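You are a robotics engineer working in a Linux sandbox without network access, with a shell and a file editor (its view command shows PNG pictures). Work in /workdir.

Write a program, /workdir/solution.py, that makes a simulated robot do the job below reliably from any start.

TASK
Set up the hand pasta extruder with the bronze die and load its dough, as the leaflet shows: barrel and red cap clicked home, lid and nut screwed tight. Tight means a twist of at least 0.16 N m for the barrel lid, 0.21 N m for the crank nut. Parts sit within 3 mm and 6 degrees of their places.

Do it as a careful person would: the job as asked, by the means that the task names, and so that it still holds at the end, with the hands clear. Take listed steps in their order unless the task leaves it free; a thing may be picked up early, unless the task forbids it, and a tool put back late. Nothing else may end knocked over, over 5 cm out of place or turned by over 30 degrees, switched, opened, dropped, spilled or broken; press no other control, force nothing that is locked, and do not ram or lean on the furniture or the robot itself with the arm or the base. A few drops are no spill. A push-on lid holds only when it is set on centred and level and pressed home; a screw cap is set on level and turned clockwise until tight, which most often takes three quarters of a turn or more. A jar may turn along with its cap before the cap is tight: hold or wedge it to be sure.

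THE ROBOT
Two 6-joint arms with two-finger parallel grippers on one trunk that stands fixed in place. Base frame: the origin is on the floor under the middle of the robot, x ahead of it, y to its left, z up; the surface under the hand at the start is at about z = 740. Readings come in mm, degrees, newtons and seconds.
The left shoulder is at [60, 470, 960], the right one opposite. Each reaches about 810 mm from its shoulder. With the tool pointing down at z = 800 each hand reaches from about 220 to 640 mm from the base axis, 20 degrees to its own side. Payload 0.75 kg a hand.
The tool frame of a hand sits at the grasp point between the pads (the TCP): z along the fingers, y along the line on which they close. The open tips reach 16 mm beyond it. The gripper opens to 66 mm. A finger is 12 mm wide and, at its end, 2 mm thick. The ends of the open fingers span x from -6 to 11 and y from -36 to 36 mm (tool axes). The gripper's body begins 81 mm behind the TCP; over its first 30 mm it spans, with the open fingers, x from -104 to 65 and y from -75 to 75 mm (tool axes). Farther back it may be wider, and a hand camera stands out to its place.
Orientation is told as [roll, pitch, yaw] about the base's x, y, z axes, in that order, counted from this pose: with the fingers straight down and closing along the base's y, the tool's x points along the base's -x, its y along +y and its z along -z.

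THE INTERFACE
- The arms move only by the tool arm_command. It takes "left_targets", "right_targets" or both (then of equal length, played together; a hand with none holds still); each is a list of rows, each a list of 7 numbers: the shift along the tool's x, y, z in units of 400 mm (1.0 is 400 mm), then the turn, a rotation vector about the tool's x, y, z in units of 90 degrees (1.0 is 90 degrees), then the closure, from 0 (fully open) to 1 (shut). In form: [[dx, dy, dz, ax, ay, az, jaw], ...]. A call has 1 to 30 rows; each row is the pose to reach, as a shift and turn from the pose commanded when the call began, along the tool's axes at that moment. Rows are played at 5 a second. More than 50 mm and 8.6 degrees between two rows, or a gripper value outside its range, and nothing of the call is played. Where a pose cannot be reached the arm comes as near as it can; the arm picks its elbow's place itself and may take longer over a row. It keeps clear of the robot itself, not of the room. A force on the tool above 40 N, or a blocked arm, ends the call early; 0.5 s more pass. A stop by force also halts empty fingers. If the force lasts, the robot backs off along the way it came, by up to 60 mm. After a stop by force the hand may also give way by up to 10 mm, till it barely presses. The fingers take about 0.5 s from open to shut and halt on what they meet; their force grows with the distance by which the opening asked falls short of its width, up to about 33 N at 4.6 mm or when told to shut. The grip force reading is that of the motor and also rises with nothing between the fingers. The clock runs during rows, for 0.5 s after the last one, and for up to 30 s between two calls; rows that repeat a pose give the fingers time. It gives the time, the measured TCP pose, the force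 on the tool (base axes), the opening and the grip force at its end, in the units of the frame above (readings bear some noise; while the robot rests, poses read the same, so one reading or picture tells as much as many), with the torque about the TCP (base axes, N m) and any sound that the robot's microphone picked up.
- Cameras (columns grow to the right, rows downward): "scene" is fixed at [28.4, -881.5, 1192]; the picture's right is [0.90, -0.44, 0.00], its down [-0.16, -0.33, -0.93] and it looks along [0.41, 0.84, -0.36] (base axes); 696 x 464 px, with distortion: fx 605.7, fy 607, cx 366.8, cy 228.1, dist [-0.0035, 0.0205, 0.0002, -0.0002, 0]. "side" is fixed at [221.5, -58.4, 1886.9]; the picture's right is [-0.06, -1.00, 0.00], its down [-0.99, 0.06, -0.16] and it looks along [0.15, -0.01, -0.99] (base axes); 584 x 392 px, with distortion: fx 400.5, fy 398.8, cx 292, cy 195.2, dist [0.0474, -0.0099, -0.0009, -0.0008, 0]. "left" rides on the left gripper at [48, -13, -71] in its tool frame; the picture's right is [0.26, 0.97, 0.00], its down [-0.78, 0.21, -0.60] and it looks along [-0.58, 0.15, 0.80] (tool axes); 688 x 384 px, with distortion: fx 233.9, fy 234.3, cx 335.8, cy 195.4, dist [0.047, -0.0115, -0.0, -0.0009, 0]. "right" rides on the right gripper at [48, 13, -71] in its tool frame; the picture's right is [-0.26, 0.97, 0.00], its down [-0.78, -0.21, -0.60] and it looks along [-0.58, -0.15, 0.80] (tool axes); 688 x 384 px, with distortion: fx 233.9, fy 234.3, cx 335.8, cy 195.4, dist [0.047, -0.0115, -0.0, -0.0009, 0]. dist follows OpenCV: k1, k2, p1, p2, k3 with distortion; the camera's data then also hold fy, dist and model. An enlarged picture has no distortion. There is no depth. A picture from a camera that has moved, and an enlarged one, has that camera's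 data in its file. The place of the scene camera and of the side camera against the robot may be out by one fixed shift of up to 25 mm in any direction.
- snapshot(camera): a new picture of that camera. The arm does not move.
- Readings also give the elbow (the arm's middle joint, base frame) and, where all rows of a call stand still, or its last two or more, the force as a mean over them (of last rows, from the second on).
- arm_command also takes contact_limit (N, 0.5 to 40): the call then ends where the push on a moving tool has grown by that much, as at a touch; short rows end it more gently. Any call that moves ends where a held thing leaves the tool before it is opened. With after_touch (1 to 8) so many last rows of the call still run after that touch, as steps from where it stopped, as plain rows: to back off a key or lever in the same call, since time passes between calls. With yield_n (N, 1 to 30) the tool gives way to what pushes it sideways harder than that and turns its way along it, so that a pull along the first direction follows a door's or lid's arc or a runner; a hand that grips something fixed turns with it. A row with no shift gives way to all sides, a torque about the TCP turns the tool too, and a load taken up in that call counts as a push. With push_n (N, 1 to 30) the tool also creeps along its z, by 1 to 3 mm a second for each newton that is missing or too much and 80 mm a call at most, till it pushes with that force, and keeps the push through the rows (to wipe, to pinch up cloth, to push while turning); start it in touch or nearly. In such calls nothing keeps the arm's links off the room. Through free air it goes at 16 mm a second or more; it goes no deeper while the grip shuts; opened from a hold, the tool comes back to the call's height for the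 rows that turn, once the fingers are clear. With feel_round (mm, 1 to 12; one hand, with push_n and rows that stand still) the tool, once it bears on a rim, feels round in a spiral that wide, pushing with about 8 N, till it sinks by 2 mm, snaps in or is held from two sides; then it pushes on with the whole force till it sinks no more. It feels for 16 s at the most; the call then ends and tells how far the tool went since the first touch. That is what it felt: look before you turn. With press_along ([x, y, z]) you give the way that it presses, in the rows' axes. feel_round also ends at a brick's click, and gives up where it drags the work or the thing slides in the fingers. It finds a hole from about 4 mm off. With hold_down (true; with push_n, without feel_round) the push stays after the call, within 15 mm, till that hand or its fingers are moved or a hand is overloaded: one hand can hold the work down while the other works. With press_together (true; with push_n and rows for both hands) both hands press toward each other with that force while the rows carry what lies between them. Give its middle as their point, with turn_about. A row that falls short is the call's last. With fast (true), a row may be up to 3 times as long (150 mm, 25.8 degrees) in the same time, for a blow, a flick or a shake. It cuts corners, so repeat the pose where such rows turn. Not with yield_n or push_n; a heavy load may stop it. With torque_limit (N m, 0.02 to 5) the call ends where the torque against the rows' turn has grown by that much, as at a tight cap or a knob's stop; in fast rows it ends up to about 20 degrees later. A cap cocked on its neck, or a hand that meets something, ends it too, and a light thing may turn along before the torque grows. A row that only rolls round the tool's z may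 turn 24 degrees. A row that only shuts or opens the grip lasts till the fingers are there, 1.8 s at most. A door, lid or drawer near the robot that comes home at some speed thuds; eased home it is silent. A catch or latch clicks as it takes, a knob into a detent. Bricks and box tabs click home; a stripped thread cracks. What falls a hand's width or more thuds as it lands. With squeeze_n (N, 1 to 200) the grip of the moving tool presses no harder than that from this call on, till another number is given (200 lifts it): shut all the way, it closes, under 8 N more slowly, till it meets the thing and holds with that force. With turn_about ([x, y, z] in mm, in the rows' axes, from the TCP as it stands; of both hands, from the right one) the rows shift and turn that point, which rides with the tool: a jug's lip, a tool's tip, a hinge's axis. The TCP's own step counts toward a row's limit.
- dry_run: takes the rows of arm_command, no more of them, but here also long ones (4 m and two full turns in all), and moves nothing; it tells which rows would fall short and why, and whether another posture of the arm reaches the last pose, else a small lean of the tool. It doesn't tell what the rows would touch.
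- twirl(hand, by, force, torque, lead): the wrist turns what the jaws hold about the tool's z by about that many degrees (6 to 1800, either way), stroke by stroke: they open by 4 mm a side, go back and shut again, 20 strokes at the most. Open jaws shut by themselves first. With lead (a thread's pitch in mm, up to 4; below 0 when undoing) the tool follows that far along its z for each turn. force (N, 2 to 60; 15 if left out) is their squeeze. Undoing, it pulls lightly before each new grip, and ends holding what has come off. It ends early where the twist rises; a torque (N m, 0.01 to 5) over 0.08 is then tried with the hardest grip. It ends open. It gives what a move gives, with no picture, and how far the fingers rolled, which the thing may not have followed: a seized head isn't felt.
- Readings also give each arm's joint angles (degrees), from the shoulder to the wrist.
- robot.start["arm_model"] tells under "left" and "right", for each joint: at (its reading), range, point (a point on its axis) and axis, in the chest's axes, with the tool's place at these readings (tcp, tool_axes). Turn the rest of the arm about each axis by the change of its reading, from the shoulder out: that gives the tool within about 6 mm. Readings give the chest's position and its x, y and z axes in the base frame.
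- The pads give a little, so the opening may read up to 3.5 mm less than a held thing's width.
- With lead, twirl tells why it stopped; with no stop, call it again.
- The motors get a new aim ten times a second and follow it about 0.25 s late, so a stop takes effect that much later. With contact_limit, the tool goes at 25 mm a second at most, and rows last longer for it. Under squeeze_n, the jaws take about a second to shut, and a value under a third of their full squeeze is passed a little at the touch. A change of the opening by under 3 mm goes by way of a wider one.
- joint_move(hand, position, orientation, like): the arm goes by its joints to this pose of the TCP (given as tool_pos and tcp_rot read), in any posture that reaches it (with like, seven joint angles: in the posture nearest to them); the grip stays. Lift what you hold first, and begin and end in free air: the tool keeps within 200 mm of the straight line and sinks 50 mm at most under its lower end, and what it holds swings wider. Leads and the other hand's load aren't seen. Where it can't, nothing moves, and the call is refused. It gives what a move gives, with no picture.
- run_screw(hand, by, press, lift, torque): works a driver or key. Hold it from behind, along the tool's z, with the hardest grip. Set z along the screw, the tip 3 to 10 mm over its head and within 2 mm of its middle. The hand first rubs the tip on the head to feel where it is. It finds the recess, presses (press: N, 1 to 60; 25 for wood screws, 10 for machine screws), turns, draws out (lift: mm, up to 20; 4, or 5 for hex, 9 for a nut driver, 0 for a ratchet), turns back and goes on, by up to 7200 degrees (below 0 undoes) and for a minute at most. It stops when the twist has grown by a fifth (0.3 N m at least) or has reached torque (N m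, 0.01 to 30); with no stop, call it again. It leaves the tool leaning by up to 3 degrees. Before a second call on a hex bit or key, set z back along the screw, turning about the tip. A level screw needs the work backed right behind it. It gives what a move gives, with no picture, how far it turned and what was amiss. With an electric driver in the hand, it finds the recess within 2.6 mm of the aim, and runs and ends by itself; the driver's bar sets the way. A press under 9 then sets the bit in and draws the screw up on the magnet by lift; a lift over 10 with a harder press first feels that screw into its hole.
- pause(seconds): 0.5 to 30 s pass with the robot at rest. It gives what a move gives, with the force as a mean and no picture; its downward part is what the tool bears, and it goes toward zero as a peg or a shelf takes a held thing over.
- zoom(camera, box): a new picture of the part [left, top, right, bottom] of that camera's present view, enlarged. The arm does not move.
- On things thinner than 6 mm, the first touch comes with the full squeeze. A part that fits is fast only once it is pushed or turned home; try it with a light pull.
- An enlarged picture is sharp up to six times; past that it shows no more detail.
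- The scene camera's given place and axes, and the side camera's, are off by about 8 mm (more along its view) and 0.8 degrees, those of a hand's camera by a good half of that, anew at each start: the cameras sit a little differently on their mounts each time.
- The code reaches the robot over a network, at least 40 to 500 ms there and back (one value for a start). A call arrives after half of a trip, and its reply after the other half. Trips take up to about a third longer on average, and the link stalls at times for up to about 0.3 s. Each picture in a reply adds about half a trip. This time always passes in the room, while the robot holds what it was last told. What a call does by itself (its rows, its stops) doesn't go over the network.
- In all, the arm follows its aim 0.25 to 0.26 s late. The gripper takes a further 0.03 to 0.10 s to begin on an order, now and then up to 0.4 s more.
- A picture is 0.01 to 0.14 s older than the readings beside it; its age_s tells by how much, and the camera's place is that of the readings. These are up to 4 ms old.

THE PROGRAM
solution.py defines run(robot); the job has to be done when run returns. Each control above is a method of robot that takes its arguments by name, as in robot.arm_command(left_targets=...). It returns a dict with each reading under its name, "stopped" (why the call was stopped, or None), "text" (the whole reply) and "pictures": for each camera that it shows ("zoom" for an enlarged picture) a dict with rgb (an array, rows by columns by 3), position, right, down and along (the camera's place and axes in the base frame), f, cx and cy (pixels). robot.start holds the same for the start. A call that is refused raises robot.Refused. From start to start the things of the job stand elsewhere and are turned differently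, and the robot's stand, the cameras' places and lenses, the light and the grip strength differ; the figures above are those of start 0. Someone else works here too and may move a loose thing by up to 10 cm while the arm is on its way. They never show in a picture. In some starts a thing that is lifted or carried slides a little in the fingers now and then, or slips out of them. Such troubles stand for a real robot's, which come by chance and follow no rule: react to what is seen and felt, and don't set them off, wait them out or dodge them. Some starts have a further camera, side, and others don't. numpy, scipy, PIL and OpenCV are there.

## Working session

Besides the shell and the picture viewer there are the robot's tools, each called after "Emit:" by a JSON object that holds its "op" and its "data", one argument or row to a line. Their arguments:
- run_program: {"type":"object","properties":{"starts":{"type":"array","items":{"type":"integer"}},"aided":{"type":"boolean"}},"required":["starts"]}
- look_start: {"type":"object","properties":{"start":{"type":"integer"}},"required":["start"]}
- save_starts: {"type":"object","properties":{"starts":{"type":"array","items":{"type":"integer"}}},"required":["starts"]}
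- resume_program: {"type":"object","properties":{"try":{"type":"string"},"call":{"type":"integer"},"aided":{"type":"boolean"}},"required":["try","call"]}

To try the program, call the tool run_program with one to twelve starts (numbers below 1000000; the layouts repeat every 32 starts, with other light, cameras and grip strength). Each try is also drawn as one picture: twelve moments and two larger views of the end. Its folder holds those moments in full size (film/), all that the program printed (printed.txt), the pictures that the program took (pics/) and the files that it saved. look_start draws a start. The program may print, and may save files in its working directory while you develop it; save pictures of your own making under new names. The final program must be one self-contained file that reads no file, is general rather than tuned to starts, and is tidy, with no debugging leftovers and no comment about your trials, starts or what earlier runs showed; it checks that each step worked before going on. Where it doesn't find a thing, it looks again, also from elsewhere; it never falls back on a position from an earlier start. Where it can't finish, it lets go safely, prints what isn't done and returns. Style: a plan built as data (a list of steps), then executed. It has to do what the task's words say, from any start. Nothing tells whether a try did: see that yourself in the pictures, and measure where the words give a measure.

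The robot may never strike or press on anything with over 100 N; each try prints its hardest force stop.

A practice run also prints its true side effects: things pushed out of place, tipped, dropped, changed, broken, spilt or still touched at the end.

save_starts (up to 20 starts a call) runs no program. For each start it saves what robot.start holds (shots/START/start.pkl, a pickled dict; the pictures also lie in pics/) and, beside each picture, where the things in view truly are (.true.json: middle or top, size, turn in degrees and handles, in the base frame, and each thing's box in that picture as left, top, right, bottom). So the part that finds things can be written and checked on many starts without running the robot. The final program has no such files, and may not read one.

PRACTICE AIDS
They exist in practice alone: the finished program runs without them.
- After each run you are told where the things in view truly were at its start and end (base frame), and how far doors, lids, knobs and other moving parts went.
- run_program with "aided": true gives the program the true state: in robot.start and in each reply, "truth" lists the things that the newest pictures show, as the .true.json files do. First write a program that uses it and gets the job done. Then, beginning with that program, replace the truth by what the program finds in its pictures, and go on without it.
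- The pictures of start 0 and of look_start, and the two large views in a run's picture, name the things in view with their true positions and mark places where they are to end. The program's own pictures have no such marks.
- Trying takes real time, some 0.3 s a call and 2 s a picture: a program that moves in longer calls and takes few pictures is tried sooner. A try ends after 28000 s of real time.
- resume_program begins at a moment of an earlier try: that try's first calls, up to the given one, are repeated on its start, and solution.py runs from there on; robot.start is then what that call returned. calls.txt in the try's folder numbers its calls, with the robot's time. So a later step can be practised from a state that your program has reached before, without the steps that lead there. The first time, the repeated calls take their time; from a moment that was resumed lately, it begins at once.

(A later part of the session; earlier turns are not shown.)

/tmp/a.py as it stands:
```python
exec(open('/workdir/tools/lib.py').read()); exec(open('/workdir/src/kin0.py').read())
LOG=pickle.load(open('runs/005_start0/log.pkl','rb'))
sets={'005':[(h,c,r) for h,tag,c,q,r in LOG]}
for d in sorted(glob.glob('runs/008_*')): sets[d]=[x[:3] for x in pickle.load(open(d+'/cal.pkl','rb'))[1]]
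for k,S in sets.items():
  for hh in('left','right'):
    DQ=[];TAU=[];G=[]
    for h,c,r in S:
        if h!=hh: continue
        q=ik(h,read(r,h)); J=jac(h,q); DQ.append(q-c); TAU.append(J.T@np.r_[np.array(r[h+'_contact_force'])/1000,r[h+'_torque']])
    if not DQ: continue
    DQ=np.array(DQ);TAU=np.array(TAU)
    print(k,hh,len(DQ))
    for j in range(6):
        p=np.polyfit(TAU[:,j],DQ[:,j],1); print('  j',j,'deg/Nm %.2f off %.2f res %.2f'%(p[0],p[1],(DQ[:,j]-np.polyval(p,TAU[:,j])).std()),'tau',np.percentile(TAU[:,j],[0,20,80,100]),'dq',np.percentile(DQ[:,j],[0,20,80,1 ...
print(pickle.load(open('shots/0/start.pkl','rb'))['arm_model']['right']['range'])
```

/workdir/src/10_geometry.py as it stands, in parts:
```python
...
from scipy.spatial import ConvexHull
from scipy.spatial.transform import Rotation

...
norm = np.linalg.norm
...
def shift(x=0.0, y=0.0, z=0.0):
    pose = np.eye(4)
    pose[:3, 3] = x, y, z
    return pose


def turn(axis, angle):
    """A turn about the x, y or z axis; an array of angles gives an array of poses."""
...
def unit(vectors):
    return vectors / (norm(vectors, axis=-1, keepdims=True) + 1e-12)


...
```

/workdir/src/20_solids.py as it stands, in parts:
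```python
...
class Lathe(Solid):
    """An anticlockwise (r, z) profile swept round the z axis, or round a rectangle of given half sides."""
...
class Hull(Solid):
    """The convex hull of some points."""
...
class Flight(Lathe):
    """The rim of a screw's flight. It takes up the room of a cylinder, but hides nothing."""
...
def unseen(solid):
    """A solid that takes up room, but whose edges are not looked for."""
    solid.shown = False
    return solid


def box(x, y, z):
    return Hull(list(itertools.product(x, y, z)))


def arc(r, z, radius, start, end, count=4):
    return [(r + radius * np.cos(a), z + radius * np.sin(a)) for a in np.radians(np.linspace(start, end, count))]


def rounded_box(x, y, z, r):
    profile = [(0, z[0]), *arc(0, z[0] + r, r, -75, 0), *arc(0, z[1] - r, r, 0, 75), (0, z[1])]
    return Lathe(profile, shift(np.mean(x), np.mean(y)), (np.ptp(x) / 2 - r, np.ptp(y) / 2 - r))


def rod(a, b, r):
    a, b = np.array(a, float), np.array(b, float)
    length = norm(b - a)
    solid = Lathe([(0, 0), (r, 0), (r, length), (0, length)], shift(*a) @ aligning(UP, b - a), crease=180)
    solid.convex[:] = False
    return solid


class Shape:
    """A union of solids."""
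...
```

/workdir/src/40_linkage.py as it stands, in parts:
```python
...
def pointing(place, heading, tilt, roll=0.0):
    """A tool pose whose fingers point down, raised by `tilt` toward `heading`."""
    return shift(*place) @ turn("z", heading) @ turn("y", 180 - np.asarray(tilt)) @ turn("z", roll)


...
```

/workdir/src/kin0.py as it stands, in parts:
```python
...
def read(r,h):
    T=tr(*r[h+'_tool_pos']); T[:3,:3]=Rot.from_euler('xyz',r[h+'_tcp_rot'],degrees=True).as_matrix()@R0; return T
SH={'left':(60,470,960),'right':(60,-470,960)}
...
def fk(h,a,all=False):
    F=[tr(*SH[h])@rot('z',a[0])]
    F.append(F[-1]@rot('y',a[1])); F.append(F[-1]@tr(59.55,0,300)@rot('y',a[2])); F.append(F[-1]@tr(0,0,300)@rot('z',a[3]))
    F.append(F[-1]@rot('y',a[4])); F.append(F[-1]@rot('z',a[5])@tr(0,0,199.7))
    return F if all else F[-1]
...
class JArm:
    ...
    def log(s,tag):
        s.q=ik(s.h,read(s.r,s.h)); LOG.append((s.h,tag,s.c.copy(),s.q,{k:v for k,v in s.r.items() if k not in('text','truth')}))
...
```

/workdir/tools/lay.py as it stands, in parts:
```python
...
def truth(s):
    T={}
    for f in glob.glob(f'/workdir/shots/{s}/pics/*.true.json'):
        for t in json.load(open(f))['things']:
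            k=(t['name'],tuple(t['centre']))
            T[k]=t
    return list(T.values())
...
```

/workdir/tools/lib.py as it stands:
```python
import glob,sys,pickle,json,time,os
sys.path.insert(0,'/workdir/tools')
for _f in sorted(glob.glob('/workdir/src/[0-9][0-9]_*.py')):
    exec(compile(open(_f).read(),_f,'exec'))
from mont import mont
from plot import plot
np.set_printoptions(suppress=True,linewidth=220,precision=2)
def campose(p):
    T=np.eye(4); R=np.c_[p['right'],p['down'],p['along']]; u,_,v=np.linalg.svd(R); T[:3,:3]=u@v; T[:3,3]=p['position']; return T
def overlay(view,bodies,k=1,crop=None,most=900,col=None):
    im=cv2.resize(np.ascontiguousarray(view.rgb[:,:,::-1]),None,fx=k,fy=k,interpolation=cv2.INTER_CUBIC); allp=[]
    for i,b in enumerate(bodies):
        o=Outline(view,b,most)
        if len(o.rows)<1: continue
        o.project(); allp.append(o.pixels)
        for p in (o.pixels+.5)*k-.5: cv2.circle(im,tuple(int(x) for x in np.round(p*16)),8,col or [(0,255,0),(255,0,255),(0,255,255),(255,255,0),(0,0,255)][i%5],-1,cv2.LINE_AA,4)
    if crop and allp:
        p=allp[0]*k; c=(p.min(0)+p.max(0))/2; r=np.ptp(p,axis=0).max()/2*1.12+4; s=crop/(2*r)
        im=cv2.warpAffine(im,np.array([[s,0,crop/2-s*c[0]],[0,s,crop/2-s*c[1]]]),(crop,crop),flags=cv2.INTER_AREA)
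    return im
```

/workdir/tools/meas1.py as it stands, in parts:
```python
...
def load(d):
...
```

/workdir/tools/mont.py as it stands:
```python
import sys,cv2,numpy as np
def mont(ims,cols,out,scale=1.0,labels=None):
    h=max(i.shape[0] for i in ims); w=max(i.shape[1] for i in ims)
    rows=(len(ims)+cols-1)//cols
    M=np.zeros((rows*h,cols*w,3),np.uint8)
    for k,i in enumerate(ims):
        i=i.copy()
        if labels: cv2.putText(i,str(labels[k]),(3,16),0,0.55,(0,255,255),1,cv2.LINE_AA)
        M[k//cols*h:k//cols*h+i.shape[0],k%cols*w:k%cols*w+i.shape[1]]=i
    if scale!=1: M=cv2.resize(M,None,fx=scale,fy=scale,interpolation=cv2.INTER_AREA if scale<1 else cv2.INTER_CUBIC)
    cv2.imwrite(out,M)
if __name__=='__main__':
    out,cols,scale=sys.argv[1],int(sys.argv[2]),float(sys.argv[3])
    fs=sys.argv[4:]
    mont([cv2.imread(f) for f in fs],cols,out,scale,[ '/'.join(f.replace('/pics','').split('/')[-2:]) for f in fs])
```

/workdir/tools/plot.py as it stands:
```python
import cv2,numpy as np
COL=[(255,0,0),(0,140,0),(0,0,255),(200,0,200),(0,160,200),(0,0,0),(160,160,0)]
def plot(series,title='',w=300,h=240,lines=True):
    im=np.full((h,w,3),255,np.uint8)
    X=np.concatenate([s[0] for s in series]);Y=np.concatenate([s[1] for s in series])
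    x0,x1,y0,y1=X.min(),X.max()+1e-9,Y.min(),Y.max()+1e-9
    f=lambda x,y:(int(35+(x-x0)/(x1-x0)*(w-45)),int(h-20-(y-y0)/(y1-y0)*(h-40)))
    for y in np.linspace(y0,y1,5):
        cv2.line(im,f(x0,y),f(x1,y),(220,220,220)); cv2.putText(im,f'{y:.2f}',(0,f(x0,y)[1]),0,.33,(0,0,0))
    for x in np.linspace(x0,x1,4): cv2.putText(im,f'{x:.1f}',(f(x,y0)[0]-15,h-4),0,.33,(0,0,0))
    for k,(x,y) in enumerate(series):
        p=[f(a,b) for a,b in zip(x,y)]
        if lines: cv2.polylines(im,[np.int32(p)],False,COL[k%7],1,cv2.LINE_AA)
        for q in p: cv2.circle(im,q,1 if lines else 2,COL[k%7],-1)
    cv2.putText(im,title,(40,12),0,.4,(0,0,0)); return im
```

```bash
cd /workdir; ls runs/00[67]*/*.pkl; sed -i "s#^sets=.*#sets={d:[(h,c,r) for h,tag,c,q,r in pickle.load(open(d,'rb'))] for d in glob.glob('runs/006_*/log.pkl')}#" /tmp/a.py; python3 /tmp/a.py
```

```text
runs/006_start15/log.pkl
runs/006_start15/parts.pkl
runs/006_start2/log.pkl
runs/006_start2/parts.pkl
runs/007_start11/log.pkl
runs/007_start11/parts.pkl
runs/007_start17/log.pkl
runs/007_start17/parts.pkl
runs/007_start4/log.pkl
runs/007_start4/parts.pkl
runs/007_start6/log.pkl
runs/007_start6/parts.pkl
runs/006_start2/log.pkl left 1
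  j 0 deg/Nm 1.06 off -0.20 res 0.00 tau [-0.18 -0.18 -0.18 -0.18] dq [-0.39 -0.39 -0.39 -0.39]
  j 1 deg/Nm -1.81 off 0.35 res 0.00 tau [-0.2 -0.2 -0.2 -0.2] dq [0.71 0.71 0.71 0.71]
  j 2 deg/Nm 0.02 off -0.03 res 0.00 tau [-1.06 -1.06 -1.06 -1.06] dq [-0.05 -0.05 -0.05 -0.05]
  j 3 deg/Nm -0.04 off 0.01 res 0.00 tau [-0.32 -0.32 -0.32 -0.32] dq [0.03 0.03 0.03 0.03]
  j 4 deg/Nm 0.06 off -0.03 res 0.00 tau [-0.49 -0.49 -0.49 -0.49] dq [-0.06 -0.06 -0.06 -0.06]
  j 5 deg/Nm 2.93 off -0.15 res 0.00 tau [-0.05 -0.05 -0.05 -0.05] dq [-0.29 -0.29 -0.29 -0.29]
runs/006_start2/log.pkl right 93
  j 0 deg/Nm 0.39 off -0.04 res 0.29 tau [-0.89 -0.28  0.22  0.85] dq [-0.5  -0.36  0.3   0.44]
  j 1 deg/Nm 0.60 off 0.76 res 0.38 tau [-1.42 -0.71  0.95  2.4 ] dq [-0.1   0.17  1.36  2.11]
  j 2 deg/Nm 0.40 off 0.67 res 0.23 tau [-1.41 -0.71  0.87  1.87] dq [-0.06  0.32  1.12  1.39]
  j 3 deg/Nm 0.34 off -0.02 res 0.17 tau [-0.34 -0.17  0.09  0.26] dq [-0.46 -0.17  0.11  0.44]
  j 4 deg/Nm 0.33 off 0.05 res 0.19 tau [-0.8  -0.2   0.27  1.16] dq [-0.56 -0.14  0.25  0.6 ]
  j 5 deg/Nm 3.93 off -0.04 res 0.22 tau [-0.1  -0.05  0.04  0.09] dq [-0.68 -0.34  0.2   0.54]
runs/006_start15/log.pkl left 1
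  j 0 deg/Nm 0.81 off -0.02 res 0.00 tau [-0.02 -0.02 -0.02 -0.02] dq [-0.03 -0.03 -0.03 -0.03]
  j 1 deg/Nm -3.23 off 0.27 res 0.00 tau [-0.08 -0.08 -0.08 -0.08] dq [0.54 0.54 0.54 0.54]
  j 2 deg/Nm -0.02 off 0.02 res 0.00 tau [-0.98 -0.98 -0.98 -0.98] dq [0.04 0.04 0.04 0.04]
  j 3 deg/Nm 0.57 off -0.04 res 0.00 tau [-0.07 -0.07 -0.07 -0.07] dq [-0.08 -0.08 -0.08 -0.08]
  j 4 deg/Nm 0.15 off -0.09 res 0.00 tau [-0.59 -0.59 -0.59 -0.59] dq [-0.18 -0.18 -0.18 -0.18]
  j 5 deg/Nm -1.03 off 0.08 res 0.00 tau [-0.08 -0.08 -0.08 -0.08] dq [0.17 0.17 0.17 0.17]
runs/006_start15/log.pkl right 93
  j 0 deg/Nm 0.34 off -0.00 res 0.24 tau [-0.88 -0.24  0.22  0.55] dq [-0.46 -0.25  0.26  0.5 ]
  j 1 deg/Nm 0.63 off 0.74 res 0.38 tau [-1.36 -0.64  0.92  2.25] dq [-0.19  0.24  1.41  2.25]
  j 2 deg/Nm 0.35 off 0.58 res 0.22 tau [-1.17 -0.68  0.86  2.02] dq [-0.05  0.29  0.97  1.28]
  j 3 deg/Nm 0.80 off -0.04 res 0.23 tau [-0.33 -0.11  0.09  0.35] dq [-0.89 -0.22  0.16  0.55]
  j 4 deg/Nm 0.34 off 0.10 res 0.18 tau [-0.62 -0.29  0.22  1.28] dq [-0.36 -0.09  0.27  0.63]
  j 5 deg/Nm 1.51 off 0.04 res 0.25 tau [-0.11 -0.05  0.05  0.1 ] dq [-0.41 -0.21  0.24  0.68]
runs/008_start12 left 26
  j 0 deg/Nm 0.14 off -0.05 res 0.21 tau [-0.7  -0.27  0.41  0.7 ] dq [-0.54 -0.21  0.16  0.4 ]
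  j 1 deg/Nm -0.12 off 0.89 res 0.47 tau [-0.71 -0.3   0.63  1.4 ] dq [0.14 0.45 1.39 1.73]
  j 2 deg/Nm 0.26 off 0.49 res 0.19 tau [-2.01 -1.45  1.65  2.51] dq [-0.07  0.07  0.94  1.32]
  j 3 deg/Nm -0.34 off 0.02 res 0.39 tau [-0.4  -0.21  0.03  0.31] dq [-0.77 -0.33  0.29  0.98]
  j 4 deg/Nm -0.02 off 0.13 res 0.18 tau [-1.26 -0.89  1.16  2.09] dq [-0.25  0.01  0.27  0.51]
  j 5 deg/Nm 4.86 off -0.04 res 0.40 tau [-0.12 -0.04  0.06  0.09] dq [-1.22 -0.47  0.44  0.59]
runs/008_start12 right 26
  j 0 deg/Nm 0.20 off 0.00 res 0.24 tau [-0.71 -0.22  0.33  0.89] dq [-0.53 -0.23  0.22  0.46]
  j 1 deg/Nm 0.21 off 0.57 res 0.41 tau [-0.86 -0.22  0.75  1.07] dq [0.12 0.27 0.94 1.74]
  j 2 deg/Nm 0.28 off 0.58 res 0.22 tau [-1.54 -1.02  1.7   2.09] dq [0.03 0.25 1.13 1.37]
  j 3 deg/Nm -0.69 off -0.06 res 0.33 tau [-0.31 -0.09  0.16  0.34] dq [-0.72 -0.43  0.14  0.82]
  j 4 deg/Nm -0.08 off 0.00 res 0.17 tau [-0.92 -0.6   1.16  1.78] dq [-0.36 -0.2   0.16  0.33]
  j 5 deg/Nm 6.23 off 0.01 res 0.29 tau [-0.09 -0.05  0.04  0.09] dq [-1.   -0.38  0.34  0.57]
runs/008_start3 left 26
  j 0 deg/Nm 0.17 off -0.08 res 0.25 tau [-0.91 -0.29  0.38  0.69] dq [-0.49 -0.29  0.22  0.34]
  j 1 deg/Nm -0.15 off 0.92 res 0.43 tau [-1.02 -0.15  0.76  1.06] dq [0.29 0.48 1.35 1.71]
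  j 2 deg/Nm 0.23 off 0.49 res 0.19 tau [-1.67 -1.42  1.59  2.31] dq [-0.1   0.1   0.91  1.04]
  j 3 deg/Nm -0.89 off 0.08 res 0.33 tau [-0.39 -0.15  0.11  0.29] dq [-0.59 -0.19  0.39  0.93]
  j 4 deg/Nm -0.01 off 0.12 res 0.23 tau [-1.15 -1.03  1.09  2.04] dq [-0.27 -0.08  0.34  0.65]
  j 5 deg/Nm 6.20 off -0.02 res 0.27 tau [-0.08 -0.04  0.04  0.07] dq [-0.8  -0.33  0.3   0.65]
runs/008_start3 right 26
  j 0 deg/Nm 0.13 off 0.02 res 0.26 tau [-0.6  -0.37  0.31  0.89] dq [-0.46 -0.26  0.28  0.39]
  j 1 deg/Nm -0.02 off 0.69 res 0.39 tau [-0.36 -0.14  0.72  1.26] dq [0.28 0.4  1.01 1.82]
  j 2 deg/Nm 0.26 off 0.48 res 0.20 tau [-1.75 -1.12  1.72  2.15] dq [-0.07  0.18  0.93  1.14]
  j 3 deg/Nm -0.57 off -0.11 res 0.31 tau [-0.28 -0.17  0.08  0.39] dq [-0.74 -0.32  0.16  0.65]
  j 4 deg/Nm -0.05 off 0.16 res 0.20 tau [-1.44 -0.59  1.21  1.73] dq [-0.2  -0.02  0.39  0.53]
  j 5 deg/Nm 5.47 off 0.05 res 0.29 tau [-0.12 -0.05  0.05  0.08] dq [-0.72 -0.43  0.4   0.73]
runs/008_start5 left 26
  j 0 deg/Nm 0.13 off -0.01 res 0.24 tau [-0.81 -0.48  0.3   0.66] dq [-0.45 -0.23  0.27  0.41]
  j 1 deg/Nm -0.09 off 0.87 res 0.47 tau [-0.94 -0.33  0.8   1.95] dq [0.28 0.52 1.26 2.03]
  j 2 deg/Nm 0.26 off 0.46 res 0.22 tau [-2.08 -1.41  2.01  2.5 ] dq [-0.19  0.08  1.05  1.34]
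  j 3 deg/Nm -0.87 off -0.01 res 0.26 tau [-0.34 -0.2   0.08  0.38] dq [-0.54 -0.22  0.31  0.84]
  j 4 deg/Nm -0.04 off 0.17 res 0.18 tau [-1.78 -0.84  1.19  2.14] dq [-0.23 -0.01  0.33  0.58]
  j 5 deg/Nm 4.04 off 0.01 res 0.24 tau [-0.08 -0.02  0.04  0.09] dq [-0.72 -0.24  0.28  0.6 ]
runs/008_start5 right 26
  j 0 deg/Nm 0.37 off -0.03 res 0.27 tau [-0.61 -0.1   0.23  0.88] dq [-0.51 -0.32  0.28  0.42]
  j 1 deg/Nm 0.23 off 0.60 res 0.39 tau [-1.1  -0.1   0.67  1.04] dq [0.11 0.27 1.05 1.53]
  j 2 deg/Nm 0.29 off 0.57 res 0.16 tau [-1.5  -1.06  1.53  2.24] dq [0.14 0.26 1.   1.45]
  j 3 deg/Nm -0.15 off -0.03 res 0.33 tau [-0.34 -0.21  0.15  0.32] dq [-0.65 -0.37  0.33  0.44]
  j 4 deg/Nm -0.05 off 0.08 res 0.17 tau [-1.02 -0.47  1.    1.62] dq [-0.4  -0.02  0.17  0.42]
  j 5 deg/Nm 8.68 off -0.10 res 0.20 tau [-0.05 -0.03  0.05  0.07] dq [-0.69 -0.38  0.4   0.57]
[[-175.0, 175.0], [-104.0, 70.0], [0.0, 0.0], [2.0, 178.0], [-175.0, 175.0], [-105.0, 126.0], [-175.0, 175.0]]/tmp/a.py:15: RankWarning: Polyfit may be poorly conditioned
  p=np.polyfit(TAU[:,j],DQ[:,j],1); print('  j',j,'deg/Nm %.2f off %.2f res %.2f'%(p[0],p[1],(DQ[:,j]-np.polyval(p,TAU[:,j])).std()),'tau',np.percentile(TAU[:,j],[0,20,80,100]),'dq',np.percentile(DQ[:,j],[0,20,80,100]))
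/tmp/a.py:15: RankWarning: Polyfit may be poorly conditioned
  p=np.polyfit(TAU[:,j],DQ[:,j],1); print('  j',j,'deg/Nm %.2f off %.2f res %.2f'%(p[0],p[1],(DQ[:,j]-np.polyval(p,TAU[:,j])).std()),'tau',np.percentile(TAU[:,j],[0,20,80,100]),'dq',np.percentile(DQ[:,j],[0,20,80,100]))
/tmp/a.py:15: RankWarning: Polyfit may be poorly conditioned
  p=np.polyfit(TAU[:,j],DQ[:,j],1); print('  j',j,'deg/Nm %.2f off %.2f res %.2f'%(p[0],p[1],(DQ[:,j]-np.polyval(p,TAU[:,j])).std()),'tau',np.percentile(TAU[:,j],[0,20,80,100]),'dq',np.percentile(DQ[:,j],[0,20,80,100]))
/tmp/a.py:15: RankWarning: Polyfit may be poorly conditioned
  p=np.polyfit(TAU[:,j],DQ[:,j],1); print('  j',j,'deg/Nm %.2f off %.2f res %.2f'%(p[0],p[1],(DQ[:,j]-np.polyval(p,TAU[:,j])).std()),'tau',np.percentile(TAU[:,j],[0,20,80,100]),'dq',np.percentile(DQ[:,j],[0,20,80,100]))
/tmp/a.py:15: RankWarning: Polyfit may be poorly conditioned
  p=np.polyfit(TAU[:,j],DQ[:,j],1); print('  j',j,'deg/Nm %.2f off %.2f res %.2f'%(p[0],p[1],(DQ[:,j]-np.polyval(p,TAU[:,j])).std()),'tau',np.percentile(TAU[:,j],[0,20,80,100]),'dq',np.percentile(DQ[:,j],[0,20,80,100]))
/tmp/a.py:15: RankWarning: Polyfit may be poorly conditioned
  p=np.polyfit(TAU[:,j],DQ[:,j],1); print('  j',j,'deg/Nm %.2f off %.2f res %.2f'%(p[0],p[1],(DQ[:,j]-np.polyval(p,TAU[:,j])).std()),'tau',np.percentile(TAU[:,j],[0,20,80,100]),'dq',np.percentile(DQ[:,j],[0,20,80,100]))
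/tmp/a.py:15: RankWarning: Polyfit may be poorly conditioned
  p=np.polyfit(TAU[:,j],DQ[:,j],1); print('  j',j,'deg/Nm %.2f off %.2f res %.2f'%(p[0],p[1],(DQ[:,j]-np.polyval(p,TAU[:,j])).std()),'tau',np.percentile(TAU[:,j],[0,20,80,100]),'dq',np.percentile(DQ[:,j],[0,20,80,100]))
/tmp/a.py:15: RankWarning: Polyfit may be poorly conditioned
  p=np.polyfit(TAU[:,j],DQ[:,j],1); print('  j',j,'deg/Nm %.2f off %.2f res %.2f'%(p[0],p[1],(DQ[:,j]-np.polyval(p,TAU[:,j])).std()),'tau',np.percentile(TAU[:,j],[0,20,80,100]),'dq',np.percentile(DQ[:,j],[0,20,80,100]))
/tmp/a.py:15: RankWarning: Polyfit may be poorly conditioned
  p=np.polyfit(TAU[:,j],DQ[:,j],1); print('  j',j,'deg/Nm %.2f off %.2f res %.2f'%(p[0],p[1],(DQ[:,j]-np.polyval(p,TAU[:,j])).std()),'tau',np.percentile(TAU[:,j],[0,20,80,100]),'dq',np.percentile(DQ[:,j],[0,20,80,100]))
/tmp/a.py:15: RankWarning: Polyfit may be poorly conditioned
  p=np.polyfit(TAU[:,j],DQ[:,j],1); print('  j',j,'deg/Nm %.2f off %.2f res %.2f'%(p[0],p[1],(DQ[:,j]-np.polyval(p,TAU[:,j])).std()),'tau',np.percentile(TAU[:,j],[0,20,80,100]),'dq',np.percentile(DQ[:,j],[0,20,80,100]))
/tmp/a.py:15: RankWarning: Polyfit may be poorly conditioned
  p=np.polyfit(TAU[:,j],DQ[:,j],1); print('  j',j,'deg/Nm %.2f off %.2f res %.2f'%(p[0],p[1],(DQ[:,j]-np.polyval(p,TAU[:,j])).std()),'tau',np.percentile(TAU[:,j],[0,20,80,100]),'dq',np.percentile(DQ[:,j],[0,20,80,100]))
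/tmp/a.py:15: RankWarning: Polyfit may be poorly conditioned
  p=np.polyfit(TAU[:,j],DQ[:,j],1); print('  j',j,'deg/Nm %.2f off %.2f res %.2f'%(p[0],p[1],(DQ[:,j]-np.polyval(p,TAU[:,j])).std()),'tau',np.percentile(TAU[:,j],[0,20,80,100]),'dq',np.percentile(DQ[:,j],[0,20,80,100]))
```

```bash
cd /workdir; cat > /tmp/a.py <<'E'
exec(open('/workdir/tools/lib.py').read()); exec(open('/workdir/src/kin0.py').read())
for d in sorted(glob.glob('runs/00[67]_*/log.pkl')):
    L=pickle.load(open(d,'rb'))
    for hh in('left','right'):
        S=[x for x in L if x[0]==hh]
        if len(S)<20: continue
        C=np.array([x[2] for x in S]);Q=np.array([x[3] for x in S]); tags=[x[1] for x in S]
        if d.endswith('t2/log.pkl') or d.endswith('t4/log.pkl'): print(sorted(set(tags)))
        F=[fk(hh,q,True) for q in Q]
        R=np.array([[ (f[k][:3,3]-SH[hh])@f[0][:3,0] for k in(2,3,5)] for f in F])/1000
        m={1:.35*R[:,0]+.45*R[:,1]+.2*R[:,2],2:.7*(R[:,1]-R[:,0])+.3*(R[:,2]-R[:,0])}
        out=[]
        for j in range(6):
            dq=np.diff(Q[:,j]); ok=(abs(dq)>.25)&np.array([t not in('sync','pause') for t in tags[1:]]); s=np.sign(dq)[ok]; y=(Q-C)[1:,j][ok]
            X=np.c_[m[j][1:][ok],s*0+1,-s,-s*m[j][1:][ok]] if j==1 else np.c_[m[j][1:][ok],-s] if j==2 else np.c_[s*0+1,-s]
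            p=np.linalg.lstsq(X,y,rcond=None)[0]; out.append(f'{p} {np.std(y-X@p):.2f}')
        print(d[5:16],hh[0],*out)
E
python3 /tmp/a.py 2>&1 | head -30
```

```text
numpy/_core/_methods.py:222: RuntimeWarning: Degrees of freedom <= 0 for slice
  ret = _var(a, axis=axis, dtype=dtype, out=out, ddof=ddof,
numpy/_core/_methods.py:180: RuntimeWarning: invalid value encountered in divide
  arrmean = um.true_divide(arrmean, div, out=arrmean,
numpy/_core/_methods.py:214: RuntimeWarning: invalid value encountered in scalar divide
  ret = ret.dtype.type(ret / rcount)
006_start15 r [0.01 0.17] 0.08 [ 3.36 -0.09  0.17  1.37] 0.09 [2.02 0.23] 0.14 [-0.04 -0.06] 0.25 [0.13 0.02] 0.17 [ 0.02 -0.09] 0.23
['sync', 'tri0', 'tri1']
006_start2/ r [-0.03  0.25] 0.08 [ 3.06 -0.04  0.22  1.26] 0.06 [2.39 0.29] 0.12 [-0.01 -0.11] 0.16 [0.07 0.04] 0.13 [ 0.02 -0.02] 0.20
007_start11 r [-0.19  0.19] 0.13 [0. 0. 0. 0.] nan [0. 0.] nan [ 0.02 -0.21] 0.18 [ 0.16 -0.23] 0.08 [-0.1  -0.15] 0.16
007_start17 r [-0.23  0.23] 0.14 [0. 0. 0. 0.] nan [0. 0.] nan [ 0.18 -0.21] 0.11 [ 0.21 -0.2 ] 0.07 [-0.08 -0.21] 0.13
['one0.05', 'one0.2', 'one0.8', 'ramp0.05', 'ramp0.2', 'ramp0.8', 'sync', 'x', 'zero']
007_start4/ r [-0.19  0.19] 0.12 [0. 0. 0. 0.] nan [0. 0.] nan [ 0.21 -0.31] 0.19 [ 0.04 -0.19] 0.02 [-0.06 -0.21] 0.15
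007_start6/ r [-0.22  0.22] 0.15 [0. 0. 0. 0.] nan [0. 0.] nan [ 0.16 -0.19] 0.13 [ 0.08 -0.1 ] 0.03 [-0.13 -0.16] 0.13
```

```bash
cd /workdir; cat tools/lay.py; python3 - <<'E'
import json,glob
for s in range(20):
    T={}
    for f in glob.glob(f'shots/{s}/pics/*.true.json'):
        j=json.load(open(f))
        for t in (j if isinstance(j,list) else j['things']): T[t['name']]=t
    print(s,T['extruder stand']['centre'][:2],[(n,t.get('centre'),t.get('size'),t.get('yaw')) for n,t in T.items() if 'leaf' in n or 'card' in n or 'sheet' in n], len(T))
print(T.keys())
E
```

```text
import json,glob,pickle,sys,numpy as np
def truth(s):
    T={}
    for f in glob.glob(f'/workdir/shots/{s}/pics/*.true.json'):
        for t in json.load(open(f))['things']:
            k=(t['name'],tuple(t['centre']))
            T[k]=t
    return list(T.values())
if __name__=='__main__':
    rows={}
    for s in range(int(sys.argv[1]),int(sys.argv[2])):
        st=pickle.load(open(f'shots/{s}/start.pkl','rb'))
        print(s,list(st['pictures']),st['left_tool_pos'],st['right_tool_pos'],st['pictures']['scene']['position'],st['pictures'].get('side',{}).get('position'), [ (p['rgb'].shape[:2],p['f']) for p in st['pictures'].values()])
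        for t in truth(s): rows.setdefault(t['name'],[]).append((s,t))
    for n,l in rows.items():
        print(n,len(l),set((tuple(t['size']),t['tilt']) for s,t in l))
        print('   ',' '.join(f"{s}:({t['centre'][0]:.0f},{t['centre'][1]:.0f},{t['centre'][2]:.0f},{t['yaw']:.0f})" for s,t in l))
0 [481.0, 6.0] [] 15
1 [481.0, 6.0] [] 15
2 [481.0, 106.0] [] 15
3 [481.0, -44.0] [] 15
4 [531.0, 6.0] [] 15
5 [481.0, 6.0] [] 15
6 [481.0, 6.0] [] 15
7 [531.0, 6.0] [] 15
8 [581.0, -44.0] [] 15
9 [481.0, -44.0] [] 15
10 [531.0, -44.0] [] 15
11 [581.0, 56.0] [] 15
12 [481.0, -44.0] [] 15
13 [481.0, 56.0] [] 15
14 [481.0, 56.0] [] 15Traceback (most recent call last):
  File "<stdin>", line 7, in <module>
KeyError: 'extruder stand'
```

```bash
cd /workdir; python3 tools/mont.py view/a.png 3 1.0 shots/{1,3,7,9,13,16}/pics/000_side.png
```

```text
(no output)
```

View /workdir/view/a.png

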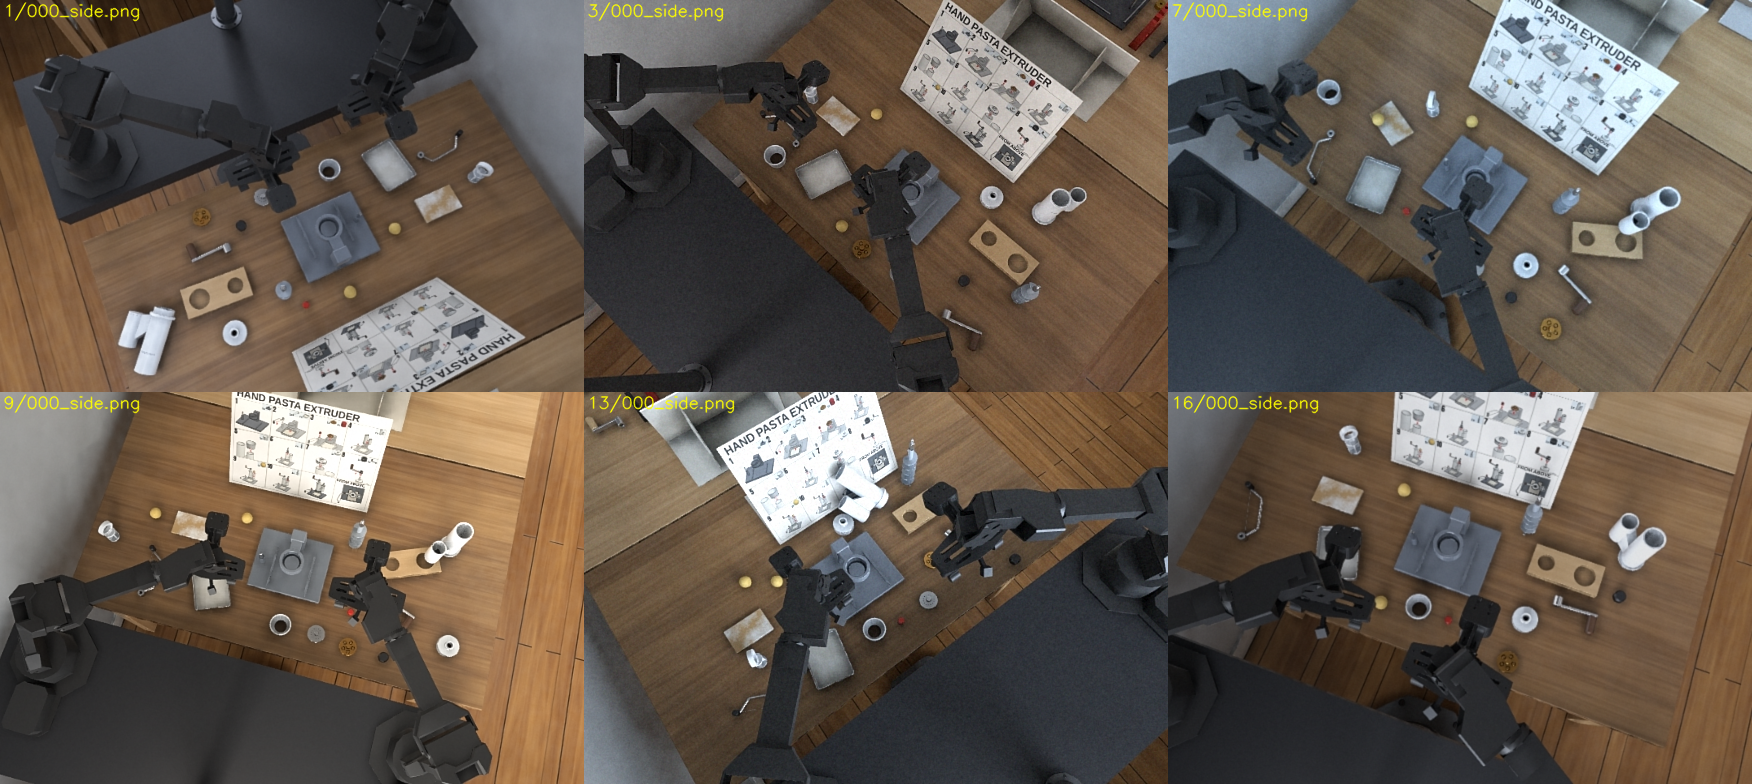

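```bash
cd /workdir; cat > /tmp/a.py <<'E'
exec(open('/workdir/tools/lib.py').read()); from lay import truth
def bp(p,uv,z):
    K=np.array([[p['f'],0,p['cx']],[0,p.get('fy',p['f']),p['cy']],[0,0,1]]); x=cv2.undistortPoints(np.array([[uv]],float),K,np.array(p['dist']))[0,0]
    T=campose(p); d=T[:3,:3]@np.r_[x,1]; return T[:3,3]+d*(z-T[2,3])/d[2]
D={1:([(293,352),(437,278)],(524,338),[(62,218),(476,43)],(329,228)),3:([(317,92),(429,180)],(499,101),[(68,109),(300,303)],(327,180)),7:([(301,91),(434,174)],(510,82),[(152,190),(270,290)],None),9:([(231,89),(366,119)],None,[(130,219),(385,284)],(291,171)),13:([(168,151),(298,70)],(132,57),[(300,283)],(273,178)),16:([(224,68),(385,116)],None,[(135,277)],(279,154))}
for s,(b,t,pl,ring) in D.items():
    p=pickle.load(open(f'shots/{s}/start.pkl','rb'))['pictures']['side']; c=np.array([x for x in truth(s) if x['name']=='extruder stand'][0]['centre'])-[10,6,45]
    e=bp(p,ring,828)-c-[0,0,88] if ring else np.zeros(3)
    print(s,c,e,[bp(p,x,740)-c-e for x in b],t and bp(p,t,1006)-c-e,[bp(p,x,833)-e for x in pl])
E
python3 /tmp/a.py 2>&1 | sed 's/array//g'
```

```text
1 [471.   0. 740.] [14.02  4.19  0.  ] [([ 236.26, -206.76,    0.  ]), ([225.  , 214.96,   0.  ])] [375.75 218.09 266.  ] [([ 172.39, -597.63,  833.  ]), ([160.69, 608.91, 833.  ])]
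3 [471. -50. 740.] [21.1  24.94  0.  ] [([210.81, 221.02,   0.  ]), ([ 219.07, -189.11,    0.  ])] [ 363.44 -195.39  266.  ] [([146.43, 589.48, 833.  ]), ([ 191.75, -213.11,  833.  ])]
7 [521.   0. 740.] [0. 0. 0.] [([236.93, 180.11,   0.  ]), ([ 244.59, -245.05,    0.  ])] [ 386.82 -239.92  266.  ] [([296.05, 289.45, 833.  ]), ([271.95, -77.93, 833.  ])]
9 [471. -50. 740.] [ 4.51 13.25  0.  ] [([227.62, 253.62,   0.  ]), ([ 243.22, -165.9 ,    0.  ])] None [([223.83, 328.02, 833.  ]), ([ 238.69, -369.18,  833.  ])]
13 [471.  50. 740.] [-7.97  7.06  0.  ] [([274.69, 174.56,   0.  ]), ([ 267.99, -285.73,    0.  ])] [373.3  115.34 266.  ] [([218.34, 155.56, 833.  ])]
16 [571.  50. 740.] [18.02 25.75  0.  ] [([200.87, 233.02,   0.  ]), ([ 219.39, -200.68,    0.  ])] None [([204.47, 233.08, 833.  ])]
```

```bash
cd /workdir; sed -i '/^JOINT_AXES/d' src/40_linkage.py
cat >> src/20_solids.py <<'E'


class Spheres:
    """A rough shape for keeping clear of things: rows of x, y, z and radius."""

    def __init__(self, *rows):
        self.rows = np.vstack(rows).astype(float)
        self.centres, self.radii = self.rows[:, :3], self.rows[:, 3]
        self.middle = (self.centres.min(0) + self.centres.max(0)) / 2
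        self.radius = (norm(self.centres - self.middle, axis=1) + self.radii).max()

    def distance(self, points):
        return (cdist(points, self.centres) - self.radii).min(1)

    def hidden(self, points, eye, margin):
        away = self.centres - eye
        along = unit(points - eye) @ away.T
        met = (away ** 2).sum(1) - along ** 2 < (self.radii + margin) ** 2
        return (met & (along > 0) & (along < norm(points - eye, axis=1)[:, None])).any(1)
E
sed -i 's/^from scipy.spatial.transform/from scipy.spatial.distance import cdist\nfrom scipy.spatial.transform/' src/10_geometry.py
cat > src/50_parts.py <<'E'
# ---------------------------------------------------------------- the parts

TILTS = np.arange(-150, 151, 5.0)
ALL_ROUND = np.arange(0, 360, 15.0)


class Grip:
    """A place at which a part is held: tool poses in the part's frame, by tilt and heading."""

    def __init__(self, place, width, headings=ALL_ROUND, past=7.0, squeeze=200, cost=0.0, play=6.0):
        self.place, self.width, self.squeeze, self.cost = np.array(place, float), width, squeeze, cost
        self.opening = min(width + 2 * play, 66.0)
        self.poses = pointing(place, np.array(headings, float), TILTS[:, None]) @ shift(z=past - 16)


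class Kind:
    """A sort of thing: its shape, the turn about its axis after which it looks the same (0: any), its grips."""

    def __init__(self, solids, period, *grips):
        self.shape, self.period, self.grips = Shape(*solids), period, grips
        self.probes = self.shape.skin[np.unique((self.shape.skin // 9).astype(int), axis=0, return_index=True)[1]]

    def twins(self, pose):
        """All poses that look like this one."""
        return pose @ turn("z", np.arange(0, 360, self.period or 5))


def peg(r, low, high, bevel, at=np.eye(4)):
    return Lathe([(0, low), (r, low), (r, high - bevel), (r - bevel, high), (0, high)], at, crease=30)


def tube(inner, outer, low, high, at=np.eye(4)):
    return Lathe([(inner, low), (outer, low), (outer, high), (inner, high)], at)


POST = shift(0, 87.8)
HOPPER = shift(64)
HANDLE = shift(85.8)
BOW = [(0, 0, 2.2), (22.9, -30.3, 2.2), (103.4, -30.3, 2.2), (135, 0, 2.2)]

KINDS = {
    "stand": Kind([
        rounded_box((-80, 100), (-100, 112), (0, 12.2), 4.5),
        rounded_box((58, 91.7), (-20, 20), (6, 89), 4.2),
        Lathe([(20.5, 63.2), (33.9, 63.2), (33.9, 88.6), (27.3, 88.6), (25.3, 86.8), (25.3, 67.3), (20.5, 67.3)],
              crease=25),
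        box((29, 60), (-15, 15), (67.9, 85.7)),
        Lathe([(0, 12.2), (7.9, 12.2), (7.9, 49.8), (3.9, 49.8), (3.9, 79.6), (2.7, 81.1), (0, 81.1)], POST),
        box((-71.4, 39), (51.9, 57.9), (12.2, 16.6)),
        box((-71.4, 39), (-57.9, -51.9), (12.2, 16.6))], 360),
    "pan": Kind([
        Lathe([(0, 0), *arc(3.9, 4.1, 4.1, -90, 0), (8, 19.8), (6.8, 19.8), *arc(4.8, 3.5, 2, 0, -90), (0, 1.5)],
              half=(41.9, 56.8))], 180,
        *[Grip((0, y, 12), 2, (0, 180)) for y in (-64, 64)],
        *[Grip((x, y, 12), 2, (90, 270), cost=0.5) for x in (-49, 49) for y in (-44, 44)]),
    "wire arm": Kind([
        tube(4.3, 8.9, 0, 19.6), peg(7.3, 0, 23.7, 2, shift(135)),
        *[rod(a, b, 2.2) for a, b in zip(BOW, BOW[1:])], unseen(rod(BOW[0], BOW[-1], 0.5))], 360,
        Grip((0, 0, 12), 17.8)),
    "die": Kind([
        Lathe([(0, 0), (24.3, 0), (24.3, 7), (6.4, 7), (6.4, 20.6), (5.4, 21.6), (0, 21.6)])], 0,
        Grip((0, 0, 16), 12.8, past=5, play=4)),
    "cap": Kind([peg(8.5, 0, 15.8, 2.1)], 0, Grip((0, 0, 9), 17, past=6)),
    "barrel": Kind([
        Lathe([(20.2, 0), (24.3, 0), (24.3, 15.1), (31.1, 15.1), (31.1, 20.2), (25, 20.2), (25, 150.2), (20.2, 150.2)]),
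        Lathe([(0, 27.7), (20.9, 27.7), (20.9, 105.4), (17.3, 105.4), (17.3, 30.7), (0, 30.7)], HOPPER),
        Hull([(x, y, z) for y in (-12.4, 12.4) for x, z in ((22, 23), (47, 23), (22, 61.4), (47, 86.7))])], 360,
        Grip((0, 0, 130), 50, past=10, play=8)),
    "funnel": Kind([
        Lathe([(21.6, 0), (24.3, 0), (24.3, 11.8), (25.3, 11.8), (29.6, 36.1), (26.3, 36.1), (17, 10), (21.6, 10)],
              crease=60)], 0,
        Grip((0, 0, 34), 59, past=10)),
    "auger": Kind([
        tube(0, 6.9, 0, 155), box((-4.8, 4.8), (-4.8, 4.8), (155, 176)), peg(2.7, 176, 189.5, 1),
        Flight(19.3, 4, 129, 25.8, 4.7)], 90,
        Grip((0, 0, 148), 13.8)),
    "lid": Kind([
        Lathe([(26, 0), (29.5, 0), (29.5, 17.2), (11.8, 17.2), (11.8, 29.4), (7.7, 29.4), (7.7, 13), (26, 13)])], 0,
        Grip((0, 0, 25), 23.6, past=5)),
    "crank": Kind([
        tube(5.5, 10.9, 0, 21.7), box((8, 95.4), (-6.2, 6.2), (16, 21.7)),
        Lathe([(0, 21.7), (9.4, 21.7), (10.9, 23.7), (10.9, 63), (7.6, 66.2), (0, 66.2)], HANDLE)], 360,
        Grip((85.8, 0, 42), 21.8)),
    "nut": Kind([Lathe([(0, 0), (14.1, 0), (14.1, 13.4), (11, 17.6), (0, 17.6)], crease=30)], 0,
                Grip((0, 0, 9), 28, past=6)),
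    "ball": Kind([Lathe([(0, 0), *arc(0, 15, 15.2, -75, 75, 11), (0, 30)])], 0, Grip((0, 0, 15), 31, squeeze=8)),
    "pusher": Kind([
        tube(0, 16.3, 0, 4.1), tube(0, 16.3, 39.1, 43.2), box((-15.5, 15.5), (-1.5, 1.5), (4.1, 39.1)),
        box((-1.5, 1.5), (-15.5, 15.5), (4.1, 39.1)), box((-6, 6), (-7.8, 7.8), (43.2, 54)),
        tube(14.3, 20.9, -6, 6, shift(z=70.2) @ turn("y", 90))], 180,
        Grip((0, 0, 87), 12, (90, 270), past=10), Grip((0, 0, 70), 41.8, (0, 180), cost=1)),
    "board": Kind([box((-55, 55), (-35, 35), (0, 8))], 180),
    "block": Kind([box((-85, 85), (-38, 38), (0, 20))], 180),
    "leaflet": Kind([Hull([(x, y, z) for y in (-215, 215) for x, z in ((0, 0), (150, 266), (300, 0))])], 360),
}


class Part(Body):
    def __init__(self, name, kind, pose):
        self.kind = KINDS[kind]
        super().__init__(self.kind.shape, pose, name=name)
E
python3 - <<'E'
import sys; sys.path.insert(0,'/workdir/tools')
from lay import truth
for t in truth(0): print({k:v for k,v in t.items() if k!='box'})
E
grep -n "def truepose" -A12 tools/meas*.py | head -30
```

```text
{'name': 'small floured pan', 'centre': [315.0, 118.0, 750.0], 'size': [100.0, 130.0, 20.0], 'yaw': -175.0, 'tilt': 0, 'foot_top_z': [740.0, 760.0]}
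{'name': 'swing wire arm', 'centre': [401.0, 437.0, 751.0], 'size': [152.0, 43.0, 25.0], 'yaw': 90.0, 'tilt': 0, 'foot_top_z': [739.0, 764.0]}
{'name': 'bronze rigatoni die', 'centre': [390.0, -184.0, 751.0], 'size': [49.0, 49.0, 22.0], 'yaw': -165.0, 'tilt': 0, 'foot_top_z': [740.0, 762.0]}
{'name': 'hopper funnel', 'centre': [523.0, 204.0, 758.0], 'size': [59.0, 59.0, 36.0], 'yaw': -82.0, 'tilt': 0, 'foot_top_z': [740.0, 776.0]}
{'name': 'feed auger', 'centre': [610.0, -134.0, 834.0], 'size': [38.0, 37.0, 189.0], 'yaw': 101.0, 'tilt': 0, 'foot_top_z': [740.0, 929.0]}
{'name': 'extruder crank', 'centre': [293.0, -325.0, 751.0], 'size': [108.0, 22.0, 66.0], 'yaw': -83.0, 'tilt': 90, 'foot_top_z': [740.0, 762.0]}
{'name': 'firm dough ball', 'centre': [590.0, 276.0, 754.0], 'size': [31.0, 31.0, 29.0], 'yaw': -146.0, 'tilt': 0, 'foot_top_z': [740.0, 769.0]}
{'name': 'firm dough ball', 'centre': [431.0, 226.0, 754.0], 'size': [31.0, 31.0, 29.0], 'yaw': -3.0, 'tilt': 0, 'foot_top_z': [740.0, 769.0]}
{'name': 'loop pusher', 'centre': [449.0, 318.0, 786.0], 'size': [33.0, 40.0, 92.0], 'yaw': 86.0, 'tilt': 0, 'foot_top_z': [740.0, 832.0]}
{'name': 'post cap', 'centre': [273.0, -41.0, 748.0], 'size': [17.0, 17.0, 16.0], 'yaw': -165.0, 'tilt': 0, 'foot_top_z': [740.0, 756.0]}
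{'name': 'extruder barrel', 'centre': [562.0, -469.0, 815.0], 'size': [116.0, 62.0, 150.0], 'yaw': 85.0, 'tilt': 0, 'foot_top_z': [740.0, 890.0]}
{'name': 'barrel lid', 'centre': [629.0, 41.0, 755.0], 'size': [59.0, 59.0, 30.0], 'yaw': 176.0, 'tilt': 0, 'foot_top_z': [740.0, 770.0]}
{'name': 'crank nut', 'centre': [389.0, -353.0, 749.0], 'size': [28.0, 28.0, 18.0], 'yaw': -50.0, 'tilt': 0, 'foot_top_z': [740.0, 758.0]}
{'name': 'steel spaghetti die', 'centre': [306.0, -115.0, 751.0], 'size': [49.0, 49.0, 22.0], 'yaw': -90.0, 'tilt': 0, 'foot_top_z': [740.0, 762.0]}
{'name': 'extruder stand', 'centre': [481.0, 6.0, 785.0], 'size': [212.0, 180.0, 91.0], 'yaw': -90.0, 'tilt': 0, 'foot_top_z': [740.0, 831.0]}
{'name': 'dough board', 'centre': [521.0, 315.0, 744.0], 'size': [110.0, 70.0, 8.0], 'yaw': -90.0, 'tilt': 0, 'foot_top_z': [740.0, 748.0]}
tools/meas1.py:3:def truepose(t):
tools/meas1.py-4-    n=NAMES[t['name']]; s=SH[n]
tools/meas1.py-5-    R=turn('z',t['yaw']+(90 if n=='stand' else 0))
tools/meas1.py-6-    if n=='crank': R=R@turn('x',90)
tools/meas1.py-7-    mid=s.middle.copy()
tools/meas1.py-8-    if n=='stand': mid[:2]=10,6
tools/meas1.py-9-    T=shift(*t['centre'])@R@shift(*-mid)
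tools/meas1.py-10-    T[2,3]=740+(11 if n=='crank' else 0)
tools/meas1.py-11-    return T
tools/meas1.py-12-def load(d):
tools/meas1.py-13-    truth,Pc=pickle.load(open(d+'/parts.pkl','rb'))
tools/meas1.py-14-    B=[Body(SH[NAMES[t['name']]],truepose(t),name=t['name']) for t in truth if t['name'] in NAMES and (t['tilt']==0 or 'crank' in t['name'])]
tools/meas1.py-15-    out=[]
```

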